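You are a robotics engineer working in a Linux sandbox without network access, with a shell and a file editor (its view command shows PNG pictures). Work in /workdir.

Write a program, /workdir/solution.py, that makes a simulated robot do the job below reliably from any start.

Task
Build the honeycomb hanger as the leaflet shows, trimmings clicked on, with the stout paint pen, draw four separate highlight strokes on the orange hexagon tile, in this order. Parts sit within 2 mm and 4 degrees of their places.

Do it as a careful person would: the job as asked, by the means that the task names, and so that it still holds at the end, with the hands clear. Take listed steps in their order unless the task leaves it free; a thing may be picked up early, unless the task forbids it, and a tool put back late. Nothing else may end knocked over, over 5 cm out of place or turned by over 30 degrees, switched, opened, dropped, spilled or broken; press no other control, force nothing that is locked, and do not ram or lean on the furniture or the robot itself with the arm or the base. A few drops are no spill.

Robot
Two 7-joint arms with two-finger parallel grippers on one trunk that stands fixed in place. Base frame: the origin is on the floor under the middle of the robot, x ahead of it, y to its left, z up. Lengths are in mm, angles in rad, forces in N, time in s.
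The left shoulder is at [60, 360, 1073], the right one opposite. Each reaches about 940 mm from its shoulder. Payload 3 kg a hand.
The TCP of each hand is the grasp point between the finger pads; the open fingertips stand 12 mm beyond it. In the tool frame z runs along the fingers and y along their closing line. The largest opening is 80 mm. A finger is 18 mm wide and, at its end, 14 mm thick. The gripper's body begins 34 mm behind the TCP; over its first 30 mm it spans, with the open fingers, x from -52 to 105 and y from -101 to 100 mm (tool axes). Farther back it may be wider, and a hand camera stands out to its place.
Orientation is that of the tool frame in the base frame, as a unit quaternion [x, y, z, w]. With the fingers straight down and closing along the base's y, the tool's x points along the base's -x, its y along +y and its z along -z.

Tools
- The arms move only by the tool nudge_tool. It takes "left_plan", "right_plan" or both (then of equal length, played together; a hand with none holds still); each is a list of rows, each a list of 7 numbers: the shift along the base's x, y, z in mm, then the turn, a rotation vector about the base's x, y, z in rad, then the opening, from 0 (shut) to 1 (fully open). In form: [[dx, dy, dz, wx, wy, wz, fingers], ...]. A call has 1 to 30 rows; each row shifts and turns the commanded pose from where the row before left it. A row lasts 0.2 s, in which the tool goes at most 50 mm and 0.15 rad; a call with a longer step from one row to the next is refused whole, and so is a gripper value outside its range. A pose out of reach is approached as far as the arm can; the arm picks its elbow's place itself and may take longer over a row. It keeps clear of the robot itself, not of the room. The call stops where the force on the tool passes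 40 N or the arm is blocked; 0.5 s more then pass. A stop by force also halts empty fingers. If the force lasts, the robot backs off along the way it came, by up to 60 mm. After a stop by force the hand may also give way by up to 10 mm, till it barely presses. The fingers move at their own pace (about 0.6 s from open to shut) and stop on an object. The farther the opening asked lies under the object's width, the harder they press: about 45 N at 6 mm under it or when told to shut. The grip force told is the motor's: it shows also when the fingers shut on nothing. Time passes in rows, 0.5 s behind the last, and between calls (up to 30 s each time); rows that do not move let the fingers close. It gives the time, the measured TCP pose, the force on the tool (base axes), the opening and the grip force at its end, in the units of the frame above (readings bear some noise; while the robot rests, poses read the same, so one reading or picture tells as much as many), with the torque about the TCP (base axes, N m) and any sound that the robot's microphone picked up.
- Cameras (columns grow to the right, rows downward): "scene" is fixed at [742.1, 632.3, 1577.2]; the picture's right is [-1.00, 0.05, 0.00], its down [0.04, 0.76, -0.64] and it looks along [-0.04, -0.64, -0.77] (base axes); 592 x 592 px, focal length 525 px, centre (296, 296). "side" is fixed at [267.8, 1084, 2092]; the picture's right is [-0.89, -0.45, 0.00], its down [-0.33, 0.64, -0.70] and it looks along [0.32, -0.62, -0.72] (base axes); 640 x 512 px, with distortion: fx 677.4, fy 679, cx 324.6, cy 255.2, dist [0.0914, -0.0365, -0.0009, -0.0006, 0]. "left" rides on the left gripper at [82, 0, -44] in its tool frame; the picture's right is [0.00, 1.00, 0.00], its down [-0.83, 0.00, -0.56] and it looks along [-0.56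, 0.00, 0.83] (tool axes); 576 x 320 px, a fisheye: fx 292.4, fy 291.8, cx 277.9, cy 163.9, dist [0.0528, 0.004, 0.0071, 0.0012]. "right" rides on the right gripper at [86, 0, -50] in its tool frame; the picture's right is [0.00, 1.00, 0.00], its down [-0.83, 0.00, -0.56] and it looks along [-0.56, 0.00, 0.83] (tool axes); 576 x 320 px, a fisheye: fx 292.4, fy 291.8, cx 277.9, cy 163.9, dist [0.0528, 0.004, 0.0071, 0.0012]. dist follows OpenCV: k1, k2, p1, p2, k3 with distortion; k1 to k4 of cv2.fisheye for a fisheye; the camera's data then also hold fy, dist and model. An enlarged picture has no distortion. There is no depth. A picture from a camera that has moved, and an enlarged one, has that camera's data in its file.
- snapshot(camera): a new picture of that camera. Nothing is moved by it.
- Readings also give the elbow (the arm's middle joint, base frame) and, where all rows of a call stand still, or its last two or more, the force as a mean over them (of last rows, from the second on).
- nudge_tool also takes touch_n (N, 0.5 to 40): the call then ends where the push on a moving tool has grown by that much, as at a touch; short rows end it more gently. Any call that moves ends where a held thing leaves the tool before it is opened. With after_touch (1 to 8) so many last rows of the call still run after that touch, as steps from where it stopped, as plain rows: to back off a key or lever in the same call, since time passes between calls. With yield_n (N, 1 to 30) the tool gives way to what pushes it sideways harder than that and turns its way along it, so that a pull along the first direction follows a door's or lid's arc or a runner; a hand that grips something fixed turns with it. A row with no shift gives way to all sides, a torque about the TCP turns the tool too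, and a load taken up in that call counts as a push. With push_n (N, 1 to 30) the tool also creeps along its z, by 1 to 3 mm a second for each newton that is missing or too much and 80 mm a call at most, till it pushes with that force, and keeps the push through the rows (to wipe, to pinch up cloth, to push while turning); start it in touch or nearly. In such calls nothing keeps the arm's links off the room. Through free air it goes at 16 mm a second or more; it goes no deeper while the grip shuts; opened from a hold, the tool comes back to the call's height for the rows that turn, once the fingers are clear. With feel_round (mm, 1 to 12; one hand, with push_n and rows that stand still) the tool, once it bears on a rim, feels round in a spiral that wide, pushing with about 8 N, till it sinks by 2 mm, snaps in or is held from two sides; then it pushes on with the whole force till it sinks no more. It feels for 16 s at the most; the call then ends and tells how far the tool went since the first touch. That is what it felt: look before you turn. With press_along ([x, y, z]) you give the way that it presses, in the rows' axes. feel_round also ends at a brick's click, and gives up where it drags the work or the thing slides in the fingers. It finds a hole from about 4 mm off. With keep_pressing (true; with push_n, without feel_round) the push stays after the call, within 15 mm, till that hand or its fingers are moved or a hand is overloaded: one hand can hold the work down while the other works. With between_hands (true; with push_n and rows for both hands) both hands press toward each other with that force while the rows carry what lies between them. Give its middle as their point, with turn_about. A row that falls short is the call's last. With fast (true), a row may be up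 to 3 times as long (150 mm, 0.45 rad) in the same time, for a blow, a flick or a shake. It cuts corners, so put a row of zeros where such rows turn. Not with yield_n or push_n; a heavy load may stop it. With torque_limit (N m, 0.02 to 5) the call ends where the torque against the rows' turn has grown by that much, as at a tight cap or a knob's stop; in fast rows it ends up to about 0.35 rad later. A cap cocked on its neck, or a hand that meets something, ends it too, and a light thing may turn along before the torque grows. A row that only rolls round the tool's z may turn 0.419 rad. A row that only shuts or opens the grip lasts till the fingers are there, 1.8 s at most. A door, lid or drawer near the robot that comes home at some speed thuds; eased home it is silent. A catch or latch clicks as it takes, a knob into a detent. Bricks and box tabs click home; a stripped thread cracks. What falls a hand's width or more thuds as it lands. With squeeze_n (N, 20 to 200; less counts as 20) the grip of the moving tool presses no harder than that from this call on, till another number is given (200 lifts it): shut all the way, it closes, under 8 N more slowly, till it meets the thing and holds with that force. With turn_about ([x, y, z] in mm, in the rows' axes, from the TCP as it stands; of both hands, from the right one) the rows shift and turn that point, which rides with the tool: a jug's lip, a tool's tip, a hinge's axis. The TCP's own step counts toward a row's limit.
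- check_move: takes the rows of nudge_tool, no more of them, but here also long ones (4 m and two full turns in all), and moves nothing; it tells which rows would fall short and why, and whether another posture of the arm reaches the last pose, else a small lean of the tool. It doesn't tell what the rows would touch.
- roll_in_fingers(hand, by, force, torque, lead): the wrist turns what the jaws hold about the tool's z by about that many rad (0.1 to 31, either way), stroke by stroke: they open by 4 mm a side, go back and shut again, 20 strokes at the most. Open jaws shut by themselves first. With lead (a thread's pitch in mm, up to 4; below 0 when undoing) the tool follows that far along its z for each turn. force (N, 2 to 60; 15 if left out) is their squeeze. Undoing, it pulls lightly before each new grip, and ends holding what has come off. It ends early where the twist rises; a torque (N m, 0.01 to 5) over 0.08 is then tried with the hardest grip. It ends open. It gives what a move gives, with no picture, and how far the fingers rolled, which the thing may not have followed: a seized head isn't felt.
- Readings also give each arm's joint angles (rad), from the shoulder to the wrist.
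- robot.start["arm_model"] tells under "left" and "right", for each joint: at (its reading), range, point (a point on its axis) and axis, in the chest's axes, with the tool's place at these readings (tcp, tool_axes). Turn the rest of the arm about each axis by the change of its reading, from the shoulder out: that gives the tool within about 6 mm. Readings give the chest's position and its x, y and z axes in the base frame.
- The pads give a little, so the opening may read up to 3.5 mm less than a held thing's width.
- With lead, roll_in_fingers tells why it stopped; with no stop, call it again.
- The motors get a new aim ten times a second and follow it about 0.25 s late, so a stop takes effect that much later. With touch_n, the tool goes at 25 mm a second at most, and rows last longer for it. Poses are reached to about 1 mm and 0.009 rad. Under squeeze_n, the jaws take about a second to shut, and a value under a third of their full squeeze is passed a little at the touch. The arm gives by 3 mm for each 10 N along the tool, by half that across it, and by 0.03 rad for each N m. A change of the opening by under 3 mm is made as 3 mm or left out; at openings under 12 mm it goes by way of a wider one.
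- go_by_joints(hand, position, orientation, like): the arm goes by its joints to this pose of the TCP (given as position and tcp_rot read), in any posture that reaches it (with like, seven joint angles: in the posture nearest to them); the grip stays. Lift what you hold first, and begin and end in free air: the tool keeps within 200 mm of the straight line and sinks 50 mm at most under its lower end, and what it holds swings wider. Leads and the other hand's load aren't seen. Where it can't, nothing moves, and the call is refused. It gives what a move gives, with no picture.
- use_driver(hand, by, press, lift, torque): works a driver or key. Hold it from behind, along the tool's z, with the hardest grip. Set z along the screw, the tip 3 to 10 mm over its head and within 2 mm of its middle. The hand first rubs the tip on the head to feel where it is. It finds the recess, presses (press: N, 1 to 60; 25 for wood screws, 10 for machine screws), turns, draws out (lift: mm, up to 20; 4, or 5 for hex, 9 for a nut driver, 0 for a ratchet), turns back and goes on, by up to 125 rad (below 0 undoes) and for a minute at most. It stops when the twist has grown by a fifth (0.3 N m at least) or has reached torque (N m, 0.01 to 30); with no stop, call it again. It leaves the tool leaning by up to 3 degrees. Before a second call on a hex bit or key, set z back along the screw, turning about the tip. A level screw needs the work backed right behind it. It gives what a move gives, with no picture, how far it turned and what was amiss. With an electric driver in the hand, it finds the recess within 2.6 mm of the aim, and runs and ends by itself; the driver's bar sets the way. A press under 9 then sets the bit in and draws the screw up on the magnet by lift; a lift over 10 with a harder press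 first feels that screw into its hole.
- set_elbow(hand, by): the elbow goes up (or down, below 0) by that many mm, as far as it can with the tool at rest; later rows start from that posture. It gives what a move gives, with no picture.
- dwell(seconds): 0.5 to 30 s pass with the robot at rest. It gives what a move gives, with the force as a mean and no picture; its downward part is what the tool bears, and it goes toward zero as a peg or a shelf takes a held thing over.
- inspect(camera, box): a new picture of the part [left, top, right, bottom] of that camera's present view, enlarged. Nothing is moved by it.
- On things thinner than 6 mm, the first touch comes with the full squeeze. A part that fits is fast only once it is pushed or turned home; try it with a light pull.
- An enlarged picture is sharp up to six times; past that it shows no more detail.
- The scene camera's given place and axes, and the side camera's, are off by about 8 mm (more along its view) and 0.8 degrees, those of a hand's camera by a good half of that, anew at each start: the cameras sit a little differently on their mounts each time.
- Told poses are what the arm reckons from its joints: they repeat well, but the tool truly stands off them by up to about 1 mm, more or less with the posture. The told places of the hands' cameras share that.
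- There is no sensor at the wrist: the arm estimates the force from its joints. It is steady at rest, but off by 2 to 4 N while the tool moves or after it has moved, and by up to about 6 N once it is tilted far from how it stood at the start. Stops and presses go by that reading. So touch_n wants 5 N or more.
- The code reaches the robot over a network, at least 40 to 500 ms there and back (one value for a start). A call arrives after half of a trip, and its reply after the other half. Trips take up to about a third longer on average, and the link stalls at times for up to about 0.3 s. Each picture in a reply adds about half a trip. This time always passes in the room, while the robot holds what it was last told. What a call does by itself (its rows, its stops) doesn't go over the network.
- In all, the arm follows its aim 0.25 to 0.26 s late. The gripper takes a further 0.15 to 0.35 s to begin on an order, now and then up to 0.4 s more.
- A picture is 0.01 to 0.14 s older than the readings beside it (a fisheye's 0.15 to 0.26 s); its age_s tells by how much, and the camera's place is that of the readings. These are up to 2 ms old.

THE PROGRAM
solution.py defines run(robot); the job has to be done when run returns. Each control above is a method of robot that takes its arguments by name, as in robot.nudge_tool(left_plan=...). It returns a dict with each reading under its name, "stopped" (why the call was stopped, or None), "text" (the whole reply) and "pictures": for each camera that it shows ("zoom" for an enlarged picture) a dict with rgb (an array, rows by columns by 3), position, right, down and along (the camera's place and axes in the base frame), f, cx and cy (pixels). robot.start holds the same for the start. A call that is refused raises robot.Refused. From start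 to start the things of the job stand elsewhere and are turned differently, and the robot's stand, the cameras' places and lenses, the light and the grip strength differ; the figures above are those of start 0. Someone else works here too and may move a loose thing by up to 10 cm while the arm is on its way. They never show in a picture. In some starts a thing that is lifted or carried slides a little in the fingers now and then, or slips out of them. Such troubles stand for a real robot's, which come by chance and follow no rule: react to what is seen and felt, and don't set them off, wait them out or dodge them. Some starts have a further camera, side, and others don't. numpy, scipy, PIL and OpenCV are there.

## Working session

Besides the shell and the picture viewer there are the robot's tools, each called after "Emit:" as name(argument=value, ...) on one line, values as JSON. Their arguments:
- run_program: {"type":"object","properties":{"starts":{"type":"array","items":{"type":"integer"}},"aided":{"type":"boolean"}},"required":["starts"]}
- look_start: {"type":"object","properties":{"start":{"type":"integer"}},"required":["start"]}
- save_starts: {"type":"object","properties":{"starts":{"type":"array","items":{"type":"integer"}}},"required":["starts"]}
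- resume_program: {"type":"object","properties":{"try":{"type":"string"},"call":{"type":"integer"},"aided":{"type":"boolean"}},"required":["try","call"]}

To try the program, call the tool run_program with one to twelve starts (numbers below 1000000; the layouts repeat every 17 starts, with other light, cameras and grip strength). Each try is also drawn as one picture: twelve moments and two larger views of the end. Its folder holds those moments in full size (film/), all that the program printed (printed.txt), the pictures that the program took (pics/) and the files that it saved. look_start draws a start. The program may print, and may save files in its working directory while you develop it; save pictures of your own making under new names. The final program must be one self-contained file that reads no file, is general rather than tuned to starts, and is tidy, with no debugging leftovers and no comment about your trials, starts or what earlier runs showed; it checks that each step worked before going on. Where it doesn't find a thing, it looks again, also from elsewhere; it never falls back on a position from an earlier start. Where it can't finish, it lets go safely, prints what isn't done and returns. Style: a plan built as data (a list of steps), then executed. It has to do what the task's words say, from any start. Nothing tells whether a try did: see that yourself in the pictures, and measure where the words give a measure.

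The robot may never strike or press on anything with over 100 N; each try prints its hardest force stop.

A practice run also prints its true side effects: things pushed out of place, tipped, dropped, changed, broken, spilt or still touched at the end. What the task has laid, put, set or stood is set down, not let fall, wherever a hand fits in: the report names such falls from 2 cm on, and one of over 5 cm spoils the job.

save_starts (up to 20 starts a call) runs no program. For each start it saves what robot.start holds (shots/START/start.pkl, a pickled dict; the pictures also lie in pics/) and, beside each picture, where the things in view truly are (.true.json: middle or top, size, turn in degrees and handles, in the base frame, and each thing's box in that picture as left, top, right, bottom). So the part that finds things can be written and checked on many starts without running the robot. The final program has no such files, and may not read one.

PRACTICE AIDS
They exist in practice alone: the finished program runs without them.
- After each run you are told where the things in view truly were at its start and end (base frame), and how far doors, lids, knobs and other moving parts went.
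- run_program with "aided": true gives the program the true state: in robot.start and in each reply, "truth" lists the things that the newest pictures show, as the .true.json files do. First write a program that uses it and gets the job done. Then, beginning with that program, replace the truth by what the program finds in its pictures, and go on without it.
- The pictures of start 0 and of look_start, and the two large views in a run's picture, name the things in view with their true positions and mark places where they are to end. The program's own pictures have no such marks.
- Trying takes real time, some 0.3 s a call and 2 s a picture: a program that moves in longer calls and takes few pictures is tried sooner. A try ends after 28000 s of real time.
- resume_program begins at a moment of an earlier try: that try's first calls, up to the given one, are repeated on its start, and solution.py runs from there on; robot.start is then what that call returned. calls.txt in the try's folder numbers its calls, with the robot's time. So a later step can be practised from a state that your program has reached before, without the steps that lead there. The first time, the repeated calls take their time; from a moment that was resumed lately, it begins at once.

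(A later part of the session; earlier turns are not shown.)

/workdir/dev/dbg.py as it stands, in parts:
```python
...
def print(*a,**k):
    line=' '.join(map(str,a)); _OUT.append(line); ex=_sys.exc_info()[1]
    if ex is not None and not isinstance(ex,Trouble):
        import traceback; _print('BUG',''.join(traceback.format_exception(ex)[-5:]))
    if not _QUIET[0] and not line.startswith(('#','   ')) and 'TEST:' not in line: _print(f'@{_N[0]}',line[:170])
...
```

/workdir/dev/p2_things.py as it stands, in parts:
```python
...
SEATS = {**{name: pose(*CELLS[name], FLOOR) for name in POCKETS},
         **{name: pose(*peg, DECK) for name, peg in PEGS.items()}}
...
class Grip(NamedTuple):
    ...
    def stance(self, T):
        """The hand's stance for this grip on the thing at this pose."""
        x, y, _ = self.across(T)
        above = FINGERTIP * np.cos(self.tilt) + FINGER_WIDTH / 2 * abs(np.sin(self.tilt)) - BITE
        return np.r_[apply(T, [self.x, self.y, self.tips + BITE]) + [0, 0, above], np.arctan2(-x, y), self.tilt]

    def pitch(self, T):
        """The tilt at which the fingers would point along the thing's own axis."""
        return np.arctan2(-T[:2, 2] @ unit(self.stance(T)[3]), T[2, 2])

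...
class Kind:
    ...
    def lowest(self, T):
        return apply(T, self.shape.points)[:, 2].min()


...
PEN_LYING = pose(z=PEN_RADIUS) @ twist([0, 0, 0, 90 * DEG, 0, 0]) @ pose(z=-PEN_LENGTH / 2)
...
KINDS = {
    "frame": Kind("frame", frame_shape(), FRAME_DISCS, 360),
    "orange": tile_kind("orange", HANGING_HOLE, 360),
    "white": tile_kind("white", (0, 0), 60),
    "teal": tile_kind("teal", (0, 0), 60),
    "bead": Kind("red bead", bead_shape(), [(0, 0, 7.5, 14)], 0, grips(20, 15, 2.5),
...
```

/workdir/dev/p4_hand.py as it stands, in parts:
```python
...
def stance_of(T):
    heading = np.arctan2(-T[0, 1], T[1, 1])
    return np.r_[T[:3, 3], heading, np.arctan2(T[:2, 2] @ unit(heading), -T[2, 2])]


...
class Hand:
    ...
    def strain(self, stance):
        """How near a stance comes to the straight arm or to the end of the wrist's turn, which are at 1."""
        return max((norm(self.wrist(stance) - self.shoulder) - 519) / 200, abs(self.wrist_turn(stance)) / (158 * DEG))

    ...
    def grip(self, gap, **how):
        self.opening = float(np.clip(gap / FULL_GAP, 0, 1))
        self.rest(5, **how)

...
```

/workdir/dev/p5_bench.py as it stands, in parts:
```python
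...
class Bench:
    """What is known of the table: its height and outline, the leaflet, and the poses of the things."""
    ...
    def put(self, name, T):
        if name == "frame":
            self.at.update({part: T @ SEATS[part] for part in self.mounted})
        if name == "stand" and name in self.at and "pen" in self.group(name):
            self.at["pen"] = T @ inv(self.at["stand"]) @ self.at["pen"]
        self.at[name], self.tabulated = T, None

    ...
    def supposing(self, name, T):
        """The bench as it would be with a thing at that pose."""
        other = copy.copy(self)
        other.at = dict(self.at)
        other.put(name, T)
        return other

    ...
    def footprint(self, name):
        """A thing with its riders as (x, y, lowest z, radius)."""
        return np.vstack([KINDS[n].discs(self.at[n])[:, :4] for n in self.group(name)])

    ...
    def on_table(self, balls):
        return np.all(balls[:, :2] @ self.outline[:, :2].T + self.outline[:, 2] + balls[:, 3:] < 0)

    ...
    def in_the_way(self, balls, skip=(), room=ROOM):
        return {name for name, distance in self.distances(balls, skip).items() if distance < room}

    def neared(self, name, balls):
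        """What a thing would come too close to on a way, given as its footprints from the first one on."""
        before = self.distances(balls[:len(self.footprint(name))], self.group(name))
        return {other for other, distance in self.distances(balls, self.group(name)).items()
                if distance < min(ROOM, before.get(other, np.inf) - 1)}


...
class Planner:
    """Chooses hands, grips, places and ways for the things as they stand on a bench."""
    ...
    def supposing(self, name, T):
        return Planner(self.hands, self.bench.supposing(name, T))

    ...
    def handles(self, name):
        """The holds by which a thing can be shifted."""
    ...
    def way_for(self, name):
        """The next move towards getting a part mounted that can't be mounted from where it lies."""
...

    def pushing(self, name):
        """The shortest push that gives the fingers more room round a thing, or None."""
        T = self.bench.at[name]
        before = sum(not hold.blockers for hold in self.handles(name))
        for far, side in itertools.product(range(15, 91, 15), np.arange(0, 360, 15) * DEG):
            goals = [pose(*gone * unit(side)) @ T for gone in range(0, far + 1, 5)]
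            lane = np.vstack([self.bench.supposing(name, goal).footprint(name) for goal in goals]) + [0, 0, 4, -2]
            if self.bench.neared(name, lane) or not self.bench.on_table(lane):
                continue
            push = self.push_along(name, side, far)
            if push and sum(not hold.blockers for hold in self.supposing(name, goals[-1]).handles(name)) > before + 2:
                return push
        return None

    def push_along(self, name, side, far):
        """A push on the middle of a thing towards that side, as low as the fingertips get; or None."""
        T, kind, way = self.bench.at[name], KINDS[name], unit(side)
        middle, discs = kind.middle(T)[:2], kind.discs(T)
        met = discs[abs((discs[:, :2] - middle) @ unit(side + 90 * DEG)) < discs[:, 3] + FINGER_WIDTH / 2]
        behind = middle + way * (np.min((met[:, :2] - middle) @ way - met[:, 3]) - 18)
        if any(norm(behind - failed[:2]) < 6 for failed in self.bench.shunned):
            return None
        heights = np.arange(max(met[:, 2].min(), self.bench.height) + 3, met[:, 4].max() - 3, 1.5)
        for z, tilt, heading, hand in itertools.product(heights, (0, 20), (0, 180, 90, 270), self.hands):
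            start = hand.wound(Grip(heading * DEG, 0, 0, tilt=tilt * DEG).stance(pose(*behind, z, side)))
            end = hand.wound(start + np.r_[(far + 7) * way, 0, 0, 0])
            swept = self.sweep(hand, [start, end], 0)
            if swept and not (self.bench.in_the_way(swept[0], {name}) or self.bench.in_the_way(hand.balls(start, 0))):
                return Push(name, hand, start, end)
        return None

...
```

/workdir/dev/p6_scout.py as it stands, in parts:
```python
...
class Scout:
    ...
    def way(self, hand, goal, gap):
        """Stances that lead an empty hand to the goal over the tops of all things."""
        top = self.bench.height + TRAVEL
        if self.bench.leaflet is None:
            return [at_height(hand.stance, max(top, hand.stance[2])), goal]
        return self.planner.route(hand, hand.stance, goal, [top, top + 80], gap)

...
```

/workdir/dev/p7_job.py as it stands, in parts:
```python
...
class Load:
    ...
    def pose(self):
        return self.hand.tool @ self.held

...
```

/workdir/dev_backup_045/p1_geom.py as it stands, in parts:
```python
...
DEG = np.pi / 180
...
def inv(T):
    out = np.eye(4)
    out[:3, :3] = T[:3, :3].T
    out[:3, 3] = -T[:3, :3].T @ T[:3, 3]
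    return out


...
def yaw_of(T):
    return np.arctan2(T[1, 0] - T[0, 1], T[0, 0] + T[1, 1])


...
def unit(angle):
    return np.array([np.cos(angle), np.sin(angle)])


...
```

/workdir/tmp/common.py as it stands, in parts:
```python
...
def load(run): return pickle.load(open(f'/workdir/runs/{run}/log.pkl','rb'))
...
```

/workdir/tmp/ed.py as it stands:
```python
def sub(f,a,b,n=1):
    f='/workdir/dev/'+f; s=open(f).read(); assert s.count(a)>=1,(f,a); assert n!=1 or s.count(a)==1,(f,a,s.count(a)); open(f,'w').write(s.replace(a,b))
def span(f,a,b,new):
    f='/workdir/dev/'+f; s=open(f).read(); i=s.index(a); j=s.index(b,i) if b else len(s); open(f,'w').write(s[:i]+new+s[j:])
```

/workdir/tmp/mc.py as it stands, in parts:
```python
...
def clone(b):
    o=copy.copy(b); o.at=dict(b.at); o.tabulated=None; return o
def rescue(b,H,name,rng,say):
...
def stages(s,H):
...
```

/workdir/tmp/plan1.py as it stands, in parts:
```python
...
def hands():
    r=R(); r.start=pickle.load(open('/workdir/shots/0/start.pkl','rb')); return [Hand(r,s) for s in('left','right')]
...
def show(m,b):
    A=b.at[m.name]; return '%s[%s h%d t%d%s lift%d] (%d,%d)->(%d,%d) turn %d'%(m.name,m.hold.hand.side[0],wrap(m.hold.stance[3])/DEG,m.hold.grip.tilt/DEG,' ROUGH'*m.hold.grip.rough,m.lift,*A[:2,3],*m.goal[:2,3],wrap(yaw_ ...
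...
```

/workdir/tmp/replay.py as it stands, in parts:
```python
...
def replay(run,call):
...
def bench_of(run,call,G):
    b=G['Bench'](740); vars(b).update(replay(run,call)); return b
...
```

```bash
cd /workdir; cat tmp/replay.py; cat tmp/same.py; cat tmp/mc1.py; sed -n 1,60p tmp/plan1.py; sed -n 112,150p dev/p2_things.py
```

```text
"""replay(run, call): runs that try's own solution on its tape up to a call; gives the bench as plain data."""
import pickle,sys,glob,cv2,numpy as np,os
class Stop(BaseException): pass
def replay(run,call):
    d=glob.glob('/workdir/runs/'+run+'*')[0]; f=f'/workdir/tmp/state_{run}_{call}.pkl'
    if os.path.exists(f): return pickle.load(open(f,'rb'))
    src=open(d+'/solution.py').read().split('import pickle as _pk')[0]; G={'print':lambda *a:None}; exec(compile(src,'sol','exec'),G)
    tape=pickle.load(open(d+'/tape.pkl','rb')); un=lambda rep:{**rep,'pictures':{c:{**p,'rgb':cv2.imdecode(p['rgb'],1)} for c,p in rep['pictures'].items()}}
    class R:
        start=un(tape[0][2]); Refused=KeyError; n=0
        def __getattr__(s,name):
            def fn(**k):
                if s.n>=call: raise Stop
                s.n+=1; assert tape[s.n][0]==name; return un(tape[s.n][2])
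            return fn
    job=G['Job'](R())
    try: all(job.attempt(s) for s in G['PLAN']); job.attempt(G['LEAVE'])
    except Stop: pass
    st={k:v for k,v in vars(job.bench).items() if k!='tabulated'}; pickle.dump(st,open(f,'wb')); return st
def bench_of(run,call,G):
    b=G['Bench'](740); vars(b).update(replay(run,call)); return b
def hands_of(G):
    class R: start=pickle.load(open('/workdir/shots/0/start.pkl','rb'))
    return [G['Hand'](R,s) for s in('left','right')]
"""same.py RUN..: the current code, replayed on a tape, must make the same calls."""
import pickle,sys,glob,cv2,numpy as np
src=''.join(open(f).read() for f in sorted(glob.glob('/workdir/dev/p[0-9]*_*.py')))
for run in sys.argv[1:]:
    d=glob.glob('/workdir/runs/'+run+'*')[0]; out=[]; G={'print':lambda *a:out.append(' '.join(map(str,a)))}; exec(compile(src,'sol','exec'),G)
    tape=pickle.load(open(d+'/tape.pkl','rb')); un=lambda rep:{**rep,'pictures':{c:{**p,'rgb':cv2.imdecode(p['rgb'],1)} for c,p in rep['pictures'].items()}}
    class Stop(BaseException): pass
    class R:
        start=un(tape[0][2]); Refused=KeyError; n=0
        def __getattr__(s,name):
            def fn(**k):
                s.n+=1; nm,k0,rep=tape[s.n]
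                same=nm==name and k.keys()==k0.keys() and all(k[a]==k0[a] if isinstance(k[a],str) else np.shape(k[a])==np.shape(k0[a]) and np.allclose(k[a],k0[a],atol=1e-3) for a in k)
                if not same: print(run,'DIVERGED at',s.n,name,nm); raise Stop
                return un(rep)
            return fn
    r=R()
    try: G['run'](r); print(run,'same',r.n,len(tape)-1,out)
    except Stop: print(out)
from mc import *
H=hands()
names=[a for a in sys.argv[1:] if not a.isdigit()] or list(CL)
for seed in map(int,filter(str.isdigit,sys.argv[1:])):
    s,name,b,rng=case(seed,H,names); print('==',seed,name,{k:tuple(T[:2,3].round().astype(int).tolist()) for k,T in b.at.items() if k not in b.mounted}, 'fyaw %d'%(yaw_of(b.at['frame'])/DEG)); log=[]
    try: r=rescue(b,H,name,rng,log.append)
    except Trouble as e: r=str(e)
    print('\n'.join(log[:10])); print(r)
    if r=='stuck':
        P=Planner(H,b); print(' handles',collections.Counter(tuple(sorted(h.blockers)) for h in P.handles(name)).most_common(5)); print(' frame handles',collections.Counter(tuple(sorted(h.blockers)) for h in P.handles('frame')).most_common(5))
from common import *
import time
class R: pass
def hands():
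    r=R(); r.start=pickle.load(open('/workdir/shots/0/start.pkl','rb')); return [Hand(r,s) for s in('left','right')]
def bench_for(s):
    f=f'/workdir/tmp/bench{s%17}.pkl'; b=Bench(740)
    if os.path.exists(f): b.outline,b.sides,b.leaflet=pickle.load(open(f,'rb'))
    else:
        b.lay_out([Chart(mkview(e),740) for e in load(SURV[s%17][1])]); pickle.dump((b.outline,b.sides,b.leaflet),open(f,'wb'))
    for k,T in truth(s).items(): b.at[k]=T
    return b
def show(m,b):
    A=b.at[m.name]; return '%s[%s h%d t%d%s lift%d] (%d,%d)->(%d,%d) turn %d'%(m.name,m.hold.hand.side[0],wrap(m.hold.stance[3])/DEG,m.hold.grip.tilt/DEG,' ROUGH'*m.hold.grip.rough,m.lift,*A[:2,3],*m.goal[:2,3],wrap(yaw_of(m.goal)-yaw_of(A))/DEG)
def simulate(b,H,say=print):
    P=Planner(H,b); n=0
    for _ in range(8):
        m=P.frame_move()
        if m is None: break
        say('   ',show(m,b)); b.put(m.name,m.goal); n+=1
        if m.name=='frame': break
    for k in ('orange','white','teal','bead','sunflower','bee','bow'):
        for _ in range(6):
            pair=P.mounting(k)
            if pair: break
            m=P.way_for(k)
            if m is None: raise Trouble('stuck at '+k)
            say('   ',show(m,b)); b.put(m.name,m.goal); n+=1
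        else: raise Trouble('loop at '+k)
        a,c=pair; load_=(k,inv(tool_pose(a.stance))@b.at[k]); lift=42
        b.forget(k); rt=P.route(a.hand,a.stance,raised(c.stance,lift-SEATS[k][2,3]),a.stance[2]+np.array(LIFTS),a.grip.width,load_)
        if rt[0][2]>a.stance[2]+50: say('      carry',k,'high',int(rt[0][2]-a.stance[2]))
        b.put(k,b.seat(k)); b.mounted=b.mounted|{k}
    assert P.drawing()
    return n
if __name__=='__main__':
    H=hands()
    for s in range(17):
        b=bench_for(s); t=time.time()
        near=-b.outline[np.argmin(b.outline[:,0])][2]*-1
        print(s,'near %d'%near,'sides',np.round(b.sides),'leaflet',b.leaflet[0][:2,3].round(),round(yaw_of(b.leaflet[0])/DEG),round(b.leaflet[1]))
        try: simulate(b,H)
        except Trouble as e: print('   FAIL',e)
        print('    %.1fs'%(time.time()-t))

def stand_shape():
    corner = [(24 + 6 * np.cos(a), 24 + 6 * np.sin(a), 0) for a in np.linspace(0, np.pi / 2, 5)]
    rim = np.vstack([apply(pose(yaw=k * np.pi / 2), corner) for k in range(4)] + [corner[:1]])
    top = rim + [0, 0, STAND_HEIGHT]
    return Shape([np.vstack([rim, top])], [top, ring(8.9, STAND_HEIGHT)], step=2.0)


class Grip(NamedTuple):
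    """A way to hold a thing, in its own axes: tips is the height of the fingertips; a rough grip may tip it."""

    heading: float
    width: float
    tips: float
    x: float = 0.0
    y: float = 0.0
    tilt: float = 0.0
    rough: bool = False

    def across(self, T):
        """The line along which the fingers close on the thing at this pose."""
        return T[:3, :2] @ unit(self.heading + 90 * DEG)

    def stance(self, T):
        """The hand's stance for this grip on the thing at this pose."""
        x, y, _ = self.across(T)
        above = FINGERTIP * np.cos(self.tilt) + FINGER_WIDTH / 2 * abs(np.sin(self.tilt)) - BITE
        return np.r_[apply(T, [self.x, self.y, self.tips + BITE]) + [0, 0, above], np.arctan2(-x, y), self.tilt]

    def pitch(self, T):
        """The tilt at which the fingers would point along the thing's own axis."""
        return np.arctan2(-T[:2, 2] @ unit(self.stance(T)[3]), T[2, 2])

    def landing(self, T, goal):
        """The stance that brings the thing from its pose to the goal, as far as the hand can tilt over the table."""
        tilt = self.tilt + wrap(self.pitch(goal) - self.pitch(T))
        tilt = np.clip(tilt, min(TILT_RANGE[0], self.tilt), max(TILT_RANGE[1], self.tilt))
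        return self._replace(tilt=tilt).stance(goal)
```

```bash
cd /workdir; cat > tmp/g1.py <<'E'
from plan1 import *
import replay,collections
G=globals()
b=replay.bench_of('051_start3005',310,G); H=hands()
print({k:(T[:3,3].round().tolist(),round(yaw_of(T)/DEG)) for k,T in b.at.items()}, b.leaflet[0][:3,3], yaw_of(b.leaflet[0])/DEG,b.leaflet[1])
if 'pen' not in b.at:
    b.at['pen']=pose(833,25,740,172*DEG)@PEN_LYING
P=Planner(H,b); hs=P.handles('pen'); print(len(hs),collections.Counter((h.hand.side,tuple(sorted(h.blockers))) for h in hs))
for h in hs:
    if not h.blockers: print(h.hand.side,h.stance[:3].round(),(h.stance[3:]/DEG).round(),h.grip.tips,'strain %.2f'%h.hand.strain(h.stance),'room %.1f'%h.room, 'rel tilt',round((h.grip.tilt-h.grip.pitch(b.at['pen']))/DEG))
for h in hs[:40]:
    if h.blockers: print('  B',h.hand.side,h.stance[:3].round(),(h.stance[3:]/DEG).round(),h.grip.tips,'strain %.2f'%h.hand.strain(h.stance),h.blockers,'%.1f'%h.room)
print(P.way_for('pen'))
E
cd tmp; time python3 g1.py
```

```text
{'frame': ([650.0, 21.0, 740.0], -157), 'bee': ([804.0, 263.0, 740.0], -51), 'bow': ([722.0, -120.0, 739.0], 79), 'sunflower': ([674.0, -347.0, 740.0], 16), 'stand': ([764.0, -248.0, 741.0], 10), 'pen': ([763.0, -248.0, 751.0], 10), 'orange': ([637.0, 52.0, 746.0], -157), 'white': ([596.0, -2.0, 746.0], -157), 'teal': ([704.0, 44.0, 746.0], -157), 'bead': ([646.0, 32.0, 760.0], -157)} [940.55787193 165.         740.52107213] -3.433630362450557 210.37766041098564
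53 Counter({('right', ()): 53})
right [ 763. -248.  855.] [50.  0.] 92.0 strain 0.53 room 174.8 rel tilt 0
right [ 763. -248.  855.] [70.  0.] 92.0 strain 0.53 room 180.5 rel tilt 0
right [ 763. -248.  855.] [30.  0.] 92.0 strain 0.53 room 180.9 rel tilt 0
right [ 763. -248.  855.] [90.  0.] 92.0 strain 0.53 room 157.8 rel tilt 0
right [ 763. -248.  855.] [10.  0.] 92.0 strain 0.53 room 178.2 rel tilt 0
right [ 763. -248.  855.] [110.   0.] 92.0 strain 0.53 room 135.6 rel tilt 0
right [ 763. -248.  855.] [-10.   0.] 92.0 strain 0.53 room 172.9 rel tilt 0
right [ 763. -248.  855.] [130.   0.] 92.0 strain 0.53 room 141.1 rel tilt 0
right [ 763. -248.  855.] [-30.   0.] 92.0 strain 0.53 room 155.9 rel tilt 0
right [ 763. -248.  855.] [150.   0.] 92.0 strain 0.61 room 155.9 rel tilt 0
right [ 763. -248.  855.] [-50.   0.] 92.0 strain 0.66 room 141.1 rel tilt 0
right [ 763. -248.  857.] [50. 15.] 92.0 strain 0.34 room 189.6 rel tilt 15
right [ 763. -248.  857.] [70. 15.] 92.0 strain 0.41 room 188.0 rel tilt 15
right [ 763. -248.  857.] [30. 15.] 92.0 strain 0.30 room 189.1 rel tilt 15
right [ 763. -248.  855.] [170.   0.] 92.0 strain 0.74 room 170.8 rel tilt 0
right [ 763. -248.  857.] [90. 15.] 92.0 strain 0.50 room 173.1 rel tilt 15
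right [ 763. -248.  857.] [10. 15.] 92.0 strain 0.28 room 194.9 rel tilt 15
right [ 763. -248.  857.] [110.  15.] 92.0 strain 0.59 room 143.1 rel tilt 15
right [ 763. -248.  857.] [-10.  15.] 92.0 strain 0.40 room 192.1 rel tilt 15
right [ 763. -248.  857.] [130.  15.] 92.0 strain 0.68 room 131.5 rel tilt 15
right [ 763. -248.  857.] [-30.  15.] 92.0 strain 0.53 room 171.1 rel tilt 15
right [ 763. -248.  857.] [-50.  15.] 92.0 strain 0.66 room 147.5 rel tilt 15
right [ 763. -248.  855.] [-70.   0.] 92.0 strain 0.78 room 135.6 rel tilt 0
right [ 763. -248.  858.] [50. 30.] 92.0 strain 0.20 room 201.6 rel tilt 30
right [ 763. -248.  858.] [70. 30.] 92.0 strain 0.33 room 195.0 rel tilt 30
right [ 763. -248.  858.] [30. 30.] 92.0 strain 0.15 room 204.5 rel tilt 30
right [ 763. -248.  857.] [150.  15.] 92.0 strain 0.75 room 142.5 rel tilt 15
right [ 763. -248.  858.] [90. 30.] 92.0 strain 0.49 room 186.6 rel tilt 30
right [ 763. -248.  858.] [10. 30.] 92.0 strain 0.28 room 201.4 rel tilt 30
right [ 763. -248.  858.] [110.  30.] 92.0 strain 0.67 room 155.5 rel tilt 30
right [ 763. -248.  858.] [-10.  30.] 92.0 strain 0.40 room 194.6 rel tilt 30
right [ 763. -248.  858.] [-30.  30.] 92.0 strain 0.53 room 184.2 rel tilt 30
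right [ 763. -248.  858.] [-50.  30.] 92.0 strain 0.66 room 157.8 rel tilt 30
right [ 763. -248.  857.] [-70.  15.] 92.0 strain 0.78 room 140.3 rel tilt 15
right [ 763. -248.  858.] [50. 42.] 92.0 strain 0.12 room 200.9 rel tilt 42
right [ 763. -248.  857.] [170.  15.] 92.0 strain 0.79 room 157.0 rel tilt 15
right [ 763. -248.  855.] [190.   0.] 92.0 strain 0.86 room 143.1 rel tilt 0
right [ 763. -248.  858.] [70. 42.] 92.0 strain 0.28 room 195.2 rel tilt 42
right [ 763. -248.  858.] [30. 42.] 92.0 strain 0.15 room 208.1 rel tilt 42
right [ 763. -248.  858.] [90. 42.] 92.0 strain 0.50 room 187.7 rel tilt 42
right [ 763. -248.  858.] [10. 42.] 92.0 strain 0.28 room 202.3 rel tilt 42
right [ 763. -248.  858.] [-10.  42.] 92.0 strain 0.40 room 195.5 rel tilt 42
right [ 763. -248.  858.] [-30.  42.] 92.0 strain 0.53 room 187.5 rel tilt 42
right [ 763. -248.  858.] [-50.  42.] 92.0 strain 0.66 room 164.0 rel tilt 42
right [ 763. -248.  855.] [-90.   0.] 92.0 strain 0.91 room 157.8 rel tilt 0
right [ 763. -248.  858.] [110.  42.] 92.0 strain 0.75 room 165.3 rel tilt 42
right [ 763. -248.  858.] [-70.  30.] 92.0 strain 0.78 room 140.0 rel tilt 30
right [ 763. -248.  857.] [190.  15.] 92.0 strain 0.86 room 138.5 rel tilt 15
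right [ 763. -248.  858.] [130.  30.] 92.0 strain 0.84 room 142.2 rel tilt 30
right [ 763. -248.  857.] [-90.  15.] 92.0 strain 0.91 room 137.2 rel tilt 15
right [ 763. -248.  858.] [-70.  42.] 92.0 strain 0.78 room 137.6 rel tilt 42
right [ 763. -248.  858.] [-90.  30.] 92.0 strain 0.91 room 126.1 rel tilt 30
right [ 763. -248.  858.] [-90.  42.] 92.0 strain 0.91 room 121.2 rel tilt 42
Move(name='pen', hold=Hold(cost=np.float64(0.7127440555065339), hand=<common.Hand object at 0x7fad0df8c910>, grip=Grip(heading=0.6981317007977318, width=15.8, tips=92.0, x=0.0, y=0.0, tilt=0.0, rough=False), stance=array([ 763.11325899, -247.79255248,  855.08665471,    0.88053869,
          0.        ]), blockers=set(), room=np.float64(174.8304031245875)), goal=array([[ 9.83409780e-01, -1.11074191e-17,  1.81397920e-01,
         7.48662630e+02],
       [ 1.81397920e-01,  6.02164819e-17, -9.83409780e-01,
        -3.13536889e+02],
       [ 0.00000000e+00,  1.00000000e+00,  6.12323400e-17,
         7.47598217e+02],
       [ 0.00000000e+00,  0.00000000e+00,  0.00000000e+00,
         1.00000000e+00]]), lift=0)
real	0m33.573s
user	0m32.383s
sys	0m0.431s
```

```bash
cd /workdir; cat > tmp/g2.py <<'E'
from plan1 import *
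from scipy.spatial.transform import Rotation
T=pickle.load(open('/workdir/runs/051_start3003/tape.pkl','rb')); L=pickle.load(open('/workdir/runs/051_start3003/log.pkl','rb'))
np.set_printoptions(precision=1,suppress=True,linewidth=200)
for c in (308,323,338,353):
    e=[e for e in L if e['call']==c-1][-1]; tool=e['tool'].copy(); held=inv(tool)@e['pose']; print(c,'t',T[c][2]['t']-T[c-2][2]['t'],T[c][2]['text'].split('\n')[-3:])
    for i,r in enumerate(T[c][1]['right_plan']):
        tool[:3,3]+=r[:3]; tool[:3,:3]=Rotation.from_rotvec(r[3:6]).as_matrix()@tool[:3,:3]; P=tool@held
        print('  ',i,tool[:3,3],stance_of(tool)[3:]/DEG,'nib',P[:3,3],'low %.1f'%KINDS['pen'].lowest(P))
        if i>15: break
E
cd tmp; python3 g2.py
```

```text
308 t 1.6999999999999886 ['chest position: [-0.1, 0.1, 1073.2]', 'chest axes: [[1.0, 0.0, 0.0001], [0.0, 1.0, -0.0001], [-0.0001, 0.0001, 1.0]]', 'stopped in row 5 (right hand): the held thing left the tool; the commanded pose is now the measured one']
   0 [ 568.5 -260.1  776.4] [132.2 -43.8] nib [ 633.6 -331.4  764.9] low 757.1
   1 [ 568.5 -260.1  793.4] [132.2 -43.8] nib [ 633.6 -331.4  782. ] low 774.2
   2 [ 581.  -265.1  798.7] [126.4 -39.7] nib [ 637.8 -341.8  780.4] low 774.3
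   3 [ 593.4 -270.1  803.9] [120.5 -35.6] nib [ 641.3 -350.9  779. ] low 774.6
   4 [ 605.9 -275.2  809.2] [114.7 -31.6] nib [ 644.5 -358.6  777.6] low 775.0
   5 [ 618.3 -280.2  814.5] [108.8 -27.5] nib [ 647.4 -364.8  776.4] low 775.5
   6 [ 630.8 -285.2  819.7] [103.  -23.5] nib [ 650.5 -369.5  775.5] low 774.7
   7 [ 643.3 -290.2  825. ] [ 97.1 -19.4] nib [ 653.8 -372.7  774.7] low 774.0
   8 [ 655.7 -295.2  830.2] [ 91.3 -15.3] nib [ 657.7 -374.6  774.2] low 773.6
   9 [ 668.2 -300.3  835.5] [ 85.4 -11.3] nib [ 662.4 -375.3  774. ] low 773.5
   10 [ 680.6 -305.3  840.8] [79.6 -7.2] nib [ 668.1 -374.9  774.1] low 773.6
   11 [ 693.1 -310.3  846. ] [73.7 -3.2] nib [ 674.9 -373.5  774.5] low 774.1
   12 [ 705.5 -315.3  851.3] [67.9  0.9] nib [ 683.  -371.5  775.3] low 774.9
   13 [ 718.  -320.3  856.5] [62.  5.] nib [ 692.5 -369.1  776.4] low 776.1
   14 [ 730.5 -325.4  861.8] [56.1  9. ] nib [ 703.3 -366.4  778. ] low 777.7
   15 [ 742.9 -330.4  867. ] [50.3 13.1] nib [ 715.7 -363.8  780. ] low 779.7
   16 [ 755.4 -335.4  872.3] [44.4 17.2] nib [ 729.3 -361.5  782.4] low 782.1
323 t 1.8000000000000682 ['chest position: [0.0, -0.0, 1073.2]', 'chest axes: [[1.0, 0.0, 0.0], [0.0, 1.0, 0.0001], [0.0, -0.0001, 1.0]]', 'stopped in row 6 (right hand): the held thing left the tool; the commanded pose is now the measured one']
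   0 [ 577.9 -255.6  776.5] [125.1 -43.8] nib [ 633.4 -334.9  764.8] low 757.1
   1 [ 577.9 -255.6  793.6] [125.1 -43.8] nib [ 633.4 -334.9  782. ] low 774.2
   2 [ 590.6 -261.2  799.2] [119.3 -39.5] nib [ 637.1 -344.7  780.3] low 774.4
   3 [ 603.2 -266.8  804.8] [113.4 -35.3] nib [ 640.3 -353.1  778.8] low 774.7
   4 [ 615.9 -272.4  810.3] [107.5 -31. ] nib [ 643.3 -360.   777.4] low 775.1
   5 [ 628.6 -278.   815.9] [101.6 -26.7] nib [ 646.3 -365.2  776.2] low 775.5
   6 [ 641.3 -283.6  821.4] [ 95.7 -22.4] nib [ 649.6 -369.   775.3] low 774.6
   7 [ 653.9 -289.2  827. ] [ 89.8 -18.2] nib [ 653.5 -371.3  774.6] low 773.9
   8 [ 666.6 -294.8  832.5] [ 84.  -13.9] nib [ 658.2 -372.3  774.1] low 773.6
   9 [ 679.3 -300.4  838.1] [78.1 -9.6] nib [ 663.9 -372.2  774. ] low 773.5
   10 [ 692.  -305.9  843.6] [72.2 -5.3] nib [ 670.8 -371.1  774.3] low 773.9
   11 [ 704.6 -311.5  849.2] [66.3 -1.1] nib [ 679.  -369.2  774.9] low 774.6
   12 [ 717.3 -317.1  854.7] [60.5  3.2] nib [ 688.7 -366.9  776. ] low 775.6
   13 [ 730.  -322.7  860.3] [54.6  7.5] nib [ 699.9 -364.4  777.5] low 777.2
   14 [ 742.6 -328.3  865.9] [48.7 11.8] nib [ 712.6 -361.9  779.4] low 779.2
   15 [ 755.3 -333.9  871.4] [42.9 16. ] nib [ 726.8 -359.7  781.9] low 781.6
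   16 [ 768.  -339.5  877. ] [37.  20.3] nib [ 742.3 -358.2  784.8] low 784.6
338 t 3.0 ['chest axes: [[1.0, 0.0, -0.0001], [0.0, 1.0, -0.0001], [0.0001, 0.0001, 1.0]]', 'heard: thud', 'stopped in row 12 (right hand): the held thing left the tool; the commanded pose is now the measured one']
   0 [ 602.3 -262.5  775.6] [112.5 -44.2] nib [ 639.6 -351.8  765. ] low 757.2
   1 [ 602.3 -262.5  792.6] [112.5 -44.2] nib [ 639.6 -351.8  782. ] low 774.2
   2 [ 614.2 -268.   798.3] [107.2 -39.8] nib [ 642.6 -359.4  780.3] low 774.4
   3 [ 626.  -273.5  804.1] [101.8 -35.4] nib [ 645.4 -365.6  778.8] low 774.7
   4 [ 637.9 -279.   809.8] [ 96.4 -31. ] nib [ 648.2 -370.3  777.4] low 775.2
   5 [ 649.7 -284.6  815.6] [ 90.9 -26.6] nib [ 651.4 -373.6  776.2] low 775.5
   6 [ 661.6 -290.1  821.3] [ 85.5 -22.2] nib [ 655.1 -375.7  775.3] low 774.6
   7 [ 673.4 -295.6  827.1] [ 80.1 -17.8] nib [ 659.6 -376.5  774.6] low 774.0
   8 [ 685.3 -301.1  832.8] [ 74.7 -13.4] nib [ 665.  -376.2  774.2] low 773.7
   9 [ 697.1 -306.6  838.6] [69.3 -9. ] nib [ 671.5 -375.1  774.2] low 773.7
   10 [ 709.  -312.1  844.3] [63.9 -4.6] nib [ 679.3 -373.2  774.5] low 774.1
   11 [ 720.8 -317.7  850.1] [58.5 -0.3] nib [ 688.5 -371.   775.3] low 774.9
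   12 [ 732.7 -323.2  855.8] [53.1  4.1] nib [ 699.  -368.5  776.5] low 776.1
   13 [ 744.5 -328.7  861.6] [47.7  8.5] nib [ 711.  -366.   778.1] low 777.8
   14 [ 756.4 -334.2  867.3] [42.3 12.9] nib [ 724.3 -363.8  780.3] low 780.0
   15 [ 768.2 -339.7  873.1] [36.8 17.3] nib [ 739.  -362.1  782.9] low 782.7
   16 [ 780.1 -345.2  878.8] [31.4 21.7] nib [ 754.8 -361.2  786.1] low 785.9
353 t 4.7000000000000455 ["right joints allow a turn about the tool's z of: [3.142, -4.712]", 'chest position: [0.0, -0.0, 1073.2]', 'chest axes: [[1.0, 0.0001, 0.0], [-0.0001, 1.0, 0.0], [0.0, 0.0, 1.0]]']
   0 [ 699.9 -302.5  775.8] [ 72.1 -44. ] nib [ 670.5 -394.1  764.8] low 757.0
   1 [ 699.9 -302.5  793. ] [ 72.1 -44. ] nib [ 670.5 -394.1  782. ] low 774.1
   2 [ 708.8 -307.3  800.3] [ 67.6 -38.3] nib [ 673.  -394.9  779.8] low 774.3
   3 [ 717.6 -312.   807.6] [ 63.2 -32.6] nib [ 676.3 -394.4  777.9] low 774.8
   4 [ 726.5 -316.8  814.9] [ 58.8 -26.9] nib [ 680.7 -392.8  776.3] low 775.5
   5 [ 735.3 -321.6  822.3] [ 54.3 -21.3] nib [ 686.3 -390.4  775. ] low 774.3
   6 [ 744.2 -326.3  829.6] [ 49.9 -15.6] nib [ 693.3 -387.2  774.2] low 773.6
   7 [ 753.1 -331.1  836.9] [45.5 -9.9] nib [ 701.7 -383.7  773.9] low 773.4
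   8 [ 761.9 -335.9  844.2] [41.1 -4.3] nib [ 711.6 -380.   774.3] low 773.9
   9 [ 770.8 -340.6  851.5] [36.7  1.4] nib [ 723.  -376.4  775.3] low 775.0
   10 [ 779.6 -345.4  858.9] [32.2  7.1] nib [ 735.8 -373.2  777.1] low 776.8
   11 [ 789.3 -343.7  866. ] [27.9 12.6] nib [ 750.7 -364.3  779.6] low 779.4
   12 [ 798.9 -342.   873.2] [23.6 18.2] nib [ 766.7 -356.2  783. ] low 782.7
   13 [ 808.6 -340.3  880.3] [19.3 23.7] nib [ 783.8 -349.   787.2] low 787.0
   14 [ 818.2 -338.6  887.5] [15.  29.3] nib [ 801.7 -343.   792.2] low 792.1
   15 [ 827.9 -336.8  894.6] [10.7 34.8] nib [ 820.1 -338.3  798.1] low 798.1
   16 [ 837.5 -335.1  901.8] [ 6.4 40.4] nib [ 839. -335.  805.] low 804.9
```

```bash
cd /workdir; grep -n "BITE\|TILT_RANGE\|FINGERTIP *[,=]\|LEAFLET_LEAN" dev/p*.py | head -20; cat > tmp/g1.py <<'E'
from plan1 import *
import replay,collections
G=globals()
b=replay.bench_of('051_start3005',310,G); H=hands()
L=pickle.load(open('/workdir/runs/051_start3005/log.pkl','rb'))
for idx in (108,113):
  b.at=dict(L[idx]['at']); b.mounted=set(SEATS); b.tabulated=None
  print({k:(T[:3,3].round().tolist(),round(yaw_of(T)/DEG)) for k,T in b.at.items()}, b.leaflet[0][:3,3], yaw_of(b.leaflet[0])/DEG,b.leaflet[1])
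  P=Planner(H,b); hs=P.handles('pen'); print(len(hs),collections.Counter((h.hand.side,tuple(sorted(h.blockers))) for h in hs))
  for h in hs:
    if not h.blockers: print(h.hand.side,h.stance[:3].round(),(h.stance[3:]/DEG).round(),h.grip.tips,'strain %.2f'%h.hand.strain(h.stance),'room %.1f'%h.room, 'rel tilt',round((h.grip.tilt-h.grip.pitch(b.at['pen']))/DEG))
  for h in hs[:12]:
    if h.blockers: print('  B',h.hand.side,h.stance[:3].round(),(h.stance[3:]/DEG).round(),h.grip.tips,'strain %.2f'%h.hand.strain(h.stance),h.blockers,'%.1f'%h.room)
  m=P.way_for('pen'); print(m if not isinstance(m,Move) else show(m,b))
E
cd tmp; time python3 g1.py
```

```text
dev/p2_things.py:14:FINGERTIP, FINGER_WIDTH, FULL_GAP = 12.0, 18.0, 80.0
dev/p2_things.py:15:BITE = 5.0                              # how far the fingertips reach below the place that they pinch
dev/p2_things.py:16:TILT_RANGE = (-44 * DEG, 20 * DEG)      # beyond it the hand's body or its camera would meet the table
dev/p2_things.py:17:LEAFLET_LEAN = 0.6                      # how far the leaflet leans back for each mm of its height
dev/p2_things.py:138:        above = FINGERTIP * np.cos(self.tilt) + FINGER_WIDTH / 2 * abs(np.sin(self.tilt)) - BITE
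dev/p2_things.py:139:        return np.r_[apply(T, [self.x, self.y, self.tips + BITE]) + [0, 0, above], np.arctan2(-x, y), self.tilt]
dev/p2_things.py:148:        tilt = np.clip(tilt, min(TILT_RANGE[0], self.tilt), max(TILT_RANGE[1], self.tilt))
dev/p3b_chart.py:114:                                 box([4 + LEAFLET_LEAN * 300], [-half_width, half_width], [300])]))
dev/p5_bench.py:101:        found["leaflet"] = np.min(np.maximum(LEAFLET_LEAN * above - behind, abs(along) - half_width) - balls[:, 3]) - 8
{'stand': ([764.0, -248.0, 741.0], 10), 'teal': ([704.0, 43.0, 747.0], -157), 'orange': ([637.0, 52.0, 747.0], -157), 'bead': ([646.0, 31.0, 761.0], -157), 'white': ([596.0, -3.0, 747.0], -157), 'frame': ([650.0, 20.0, 741.0], -157), 'sunflower': ([596.0, -3.0, 761.0], -157), 'bee': ([704.0, 43.0, 761.0], -157), 'bow': ([668.0, -20.0, 761.0], -157), 'pen': ([837.0, -83.0, 749.0], 178)} [940.55787193 165.         740.52107213] -3.433630362450557 210.37766041098564
0 Counter()
Push(name='pen', hand=<common.Hand object at 0x7f513338c910>, start=array([ 8.62814028e+02, -1.05930459e+02,  7.58552709e+02,  2.61799388e-01,
        3.49065850e-01]), end=array([ 8.41590866e+02, -2.67245410e+01,  7.58552709e+02,  2.61799388e-01,
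        3.49065850e-01]))
{'stand': ([764.0, -248.0, 741.0], 10), 'teal': ([703.0, 41.0, 747.0], -157), 'orange': ([635.0, 49.0, 747.0], -157), 'bead': ([644.0, 29.0, 761.0], -157), 'white': ([594.0, -5.0, 747.0], -157), 'frame': ([648.0, 18.0, 741.0], -157), 'sunflower': ([594.0, -5.0, 761.0], -157), 'bee': ([703.0, 41.0, 761.0], -157), 'bow': ([666.0, -22.0, 761.0], -157), 'pen': ([824.0, -36.0, 748.0], 174)} [940.55787193 165.         740.52107213] -3.433630362450557 210.37766041098564
0 Counter()
None
real	0m25.434s
user	0m25.485s
sys	0m0.100s
```

```bash
cd /workdir; cat tmp/ed.py; cat > tmp/mc3.py <<'E'
"""mc3.py SEED N: a pen lying anywhere on the table, after the hanger is built."""
from mc import *
H=hands(); tally=collections.Counter()
for seed in range(int(sys.argv[1]),int(sys.argv[1])+int(sys.argv[2])):
    rng=np.random.default_rng(seed); s=int(rng.integers(17)); st,way=stages(s,H)['pen']
    b=Bench(740); vars(b).update(st); b=clone(b); b.shunned=[]
    while True:
        c=way[rng.integers(len(way))][:2,3]+rng.normal(size=2)*110
        T=pose(*c,740,rng.random()*7)@PEN_LYING; b.put('pen',T); f=b.footprint('pen')
        if b.on_table(f) and not b.in_the_way(f+[0,0,2,-3],{'pen'},-8): break
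    log=[]; t=time.time()
    try: r=rescue(b,H,'pen',rng,log.append)
    except Trouble as e: r=str(e)
    tally[r if isinstance(r,str) else 'ok']+=1
    if isinstance(r,str) or r>4: print(seed,'L',s,c.round(),'yaw %d'%(yaw_of(T)/DEG),'leaf',b.leaflet[0][:2,3].round(),'->',r,log[:3],'%.0fs'%(time.time()-t),flush=True)
print(sorted(tally.items()))
E
cd tmp; (timeout 560 python3 mc3.py 0 60 > m_a.txt 2>&1 &) ; timeout 560 python3 mc3.py 60 60 > m_b.txt 2>&1; sleep 5; cat m_a.txt m_b.txt | cut -c1-260
```

```text
def sub(f,a,b,n=1):
    f='/workdir/dev/'+f; s=open(f).read(); assert s.count(a)>=1,(f,a); assert n!=1 or s.count(a)==1,(f,a,s.count(a)); open(f,'w').write(s.replace(a,b))
def span(f,a,b,new):
    f='/workdir/dev/'+f; s=open(f).read(); i=s.index(a); j=s.index(b,i) if b else len(s); open(f,'w').write(s[:i]+new+s[j:])
6 L 7 [1010. -370.] yaw 150 leaf [1003.   18.] -> stuck [] 14s
11 L 2 [898. -74.] yaw 11 leaf [991.  42.] -> stuck [] 10s
19 L 10 [ 894. -133.] yaw 24 leaf [997.  24.] -> stuck [] 9s
20 L 15 [911. -26.] yaw -150 leaf [1012.  -18.] -> stuck [] 10s
26 L 14 [907. 113.] yaw -156 leaf [979. -54.] -> stuck [] 10s
28 L 11 [ 935. -291.] yaw 21 leaf [977. -27.] -> stuck [] 9s
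30 L 1 [1011. -339.] yaw 43 leaf [900. -18.] -> stuck [] 13s
63 L 7 [958.  49.] yaw -161 leaf [1003.   18.] -> stuck [] 7s
68 L 8 [ 881. -219.] yaw 124 leaf [1021. -117.] -> stuck [] 10s
70 L 10 [ 859. -122.] yaw 6 leaf [997.  24.] -> stuck [] 11s
73 L 13 [ 858. -101.] yaw 35 leaf [938. 165.] -> stuck [] 12s
77 L 1 [ 883. -535.] yaw 141 leaf [900. -18.] -> stuck [] 10s
96 L 14 [ 925. -110.] yaw -163 leaf [979. -54.] -> stuck [] 10s
98 L 5 [ 873. -295.] yaw 62 leaf [997.  72.] -> stuck [] 10s
100 L 13 [861.  43.] yaw 5 leaf [938. 165.] -> stuck [] 11s
103 L 9 [848. -34.] yaw 22 leaf [933.  54.] -> stuck [] 10s
112 L 3 [ 892. -407.] yaw 6 leaf [975.   3.] -> stuck [] 11s
119 L 7 [ 849. -100.] yaw 6 leaf [1003.   18.] -> stuck [] 14s
[('ok', 49), ('stuck', 11)]
```

```bash
cd /workdir; sleep 20; tail -3 tmp/m_a.txt; python3 - <<'E'
import sys; sys.path.insert(0,'tmp')
from ed import *
sub('p5_bench.py',"itertools.product(heights, (0, 20), (0, 180, 90, 270), self.hands)","itertools.product(heights, (0, 20, -30, -44), (0, 180, 90, 270), self.hands)")
sub('p5_bench.py',"itertools.product(range(15, 91, 15), np.arange(0, 360, 15) * DEG)","itertools.product((15, 30, 45, 60, 75, 90, 120, 150), np.arange(0, 360, 15) * DEG)")
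E
cat tmp/common.py | head -20; cd tmp; time python3 g1.py | grep -A2 Push
```

```text
45 L 15 [ 861. -164.] yaw 17 leaf [1012.  -18.] -> stuck [] 14s
59 L 13 [1009. -144.] yaw 170 leaf [938. 165.] -> stuck [] 9s
[('ok', 51), ('stuck', 9)]
import pickle,sys,cv2,numpy as np,glob,os
sys.path.insert(0,'/workdir/tmp'); sys.path.insert(0,'/workdir')
from mont import mont
src=''.join(open(f).read() for f in sorted(glob.glob('/workdir/dev/p[0-9]*_*.py')))
exec(compile(src,'src','exec'),globals())
def mkview(e,corr=None):
    v=View(dict(rgb=e['rgb'],f=e['f'],cx=e['centre'][0]+.5,cy=e['centre'][1]+.5),e['told'],e['correction'] if corr is None else corr,[(finger_shape(e['gap']),e['tool'])])
    v.tool=e['tool']; v.mount=e['mount']; v.hand=e['hand']; v.tag=e['tag']; v.gap=e['gap']
    return v
def load(run): return pickle.load(open(f'/workdir/runs/{run}/log.pkl','rb'))
LAY=pickle.load(open('/workdir/tmp/layouts.pkl','rb'))
NAMES={'honeycomb frame':'frame','teal hexagon tile':'teal','orange hexagon tile':'orange','white hexagon tile':'white','red bead':'bead','small sunflower':'sunflower','gingham bow':'bow','resin bee':'bee','stout paint pen':'pen','pen stand':'stand'}
def truth(start):
    out={}
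    for n,t in LAY[start%17].items():
        T=pose(t['centre'][0],t['centre'][1],t['foot_top_z'][0],t['yaw']*DEG); k=NAMES[n]
        if k=='frame': T=T@pose(0,-19.3)
        if k=='bow': T=T@pose(0,11.7)
        out[k]=T
    if 'stand' not in out: out['stand']=out['pen'].copy(); out['stand'][2,3]=740
Push(name='pen', hand=<common.Hand object at 0x7fd01058c910>, start=array([ 8.75801443e+02, -8.25303512e+01,  7.57590521e+02,  3.66519143e+00,
       -5.23598776e-01]), end=array([ 8.42301443e+02, -2.45066491e+01,  7.57590521e+02,  3.66519143e+00,
       -5.23598776e-01]))
--
Push(name='pen', hand=<common.Hand object at 0x7fd01058c910>, start=array([ 8.66527999e+02, -3.46551627e+01,  7.57590521e+02,  3.66519143e+00,
       -5.23598776e-01]), end=array([ 8.40527999e+02,  1.03781583e+01,  7.57590521e+02,  3.66519143e+00,
       -5.23598776e-01]))
real	0m17.273s
user	0m17.269s
sys	0m0.092s
```

```bash
cd /workdir; python3 - <<'E'
import sys; sys.path.insert(0,'tmp')
from ed import *
span('p5_bench.py','    def pushing(self, name):','    def push_along','''    def pushing(self, name):
        """The shortest push that gives the hands more ways to take a thing, or None."""

        def pushed(far, side):
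            return pose(*far * unit(side)) @ self.bench.at[name]

        def ways(T):
            return sum(not hold.blockers for hold in self.supposing(name, T).handles(name))

        before = ways(self.bench.at[name])
        for far in (15, 30, 45, 60, 75, 90, 120, 150):
            choice = []
            for side in np.arange(0, 360, 15) * DEG:
                lane = np.vstack([self.bench.supposing(name, pushed(gone, side)).footprint(name)
                                  for gone in range(0, far + 1, 5)]) + [0, 0, 4, -2]
                if self.bench.on_table(lane) and not self.bench.neared(name, lane):
                    choice.append((ways(pushed(far, side)), side))
            for after, side in sorted(choice, reverse=True):
                push = after > before + 2 and self.push_along(name, side, far)
                if push:
                    return push
        return None

''')
E
cd tmp; time python3 g1.py | grep -A2 Push;  (timeout 570 python3 mc3.py 0 60 > m_a.txt 2>&1 &) ; timeout 540 python3 mc3.py 60 60 > m_b.txt 2>&1; cat m_a.txt m_b.txt | cut -c1-260
```

```text
Push(name='pen', hand=<common.Hand object at 0x7fa45b190910>, start=array([ 8.75801443e+02, -8.25303512e+01,  7.57590521e+02,  3.66519143e+00,
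       -5.23598776e-01]), end=array([ 8.42301443e+02, -2.45066491e+01,  7.57590521e+02,  3.66519143e+00,
       -5.23598776e-01]))
--
Push(name='pen', hand=<common.Hand object at 0x7fa45b190910>, start=array([ 8.66527999e+02, -3.46551627e+01,  7.57590521e+02,  3.66519143e+00,
       -5.23598776e-01]), end=array([ 8.40527999e+02,  1.03781583e+01,  7.57590521e+02,  3.66519143e+00,
       -5.23598776e-01]))
6 L 7 [1010. -370.] yaw 150 leaf [1003.   18.] -> stuck [] 5s
11 L 2 [898. -74.] yaw 11 leaf [991.  42.] -> stuck [] 8s
19 L 10 [ 894. -133.] yaw 24 leaf [997.  24.] -> stuck [] 14s
20 L 15 [911. -26.] yaw -150 leaf [1012.  -18.] -> stuck [] 12s
26 L 14 [907. 113.] yaw -156 leaf [979. -54.] -> stuck [] 13s
28 L 11 [ 935. -291.] yaw 21 leaf [977. -27.] -> stuck [] 5s
30 L 1 [1011. -339.] yaw 43 leaf [900. -18.] -> stuck [] 6s
63 L 7 [958.  49.] yaw -161 leaf [1003.   18.] -> stuck [] 7s
68 L 8 [ 881. -219.] yaw 124 leaf [1021. -117.] -> stuck [] 18s
73 L 13 [ 858. -101.] yaw 35 leaf [938. 165.] -> stuck [] 12s
77 L 1 [ 883. -535.] yaw 141 leaf [900. -18.] -> stuck [] 16s
96 L 14 [ 925. -110.] yaw -163 leaf [979. -54.] -> stuck [] 8s
98 L 5 [ 873. -295.] yaw 62 leaf [997.  72.] -> stuck [] 12s
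112 L 3 [ 892. -407.] yaw 6 leaf [975.   3.] -> stuck [] 5s
[('ok', 53), ('stuck', 7)]
real	0m11.678s
user	0m11.757s
sys	0m0.080s
```

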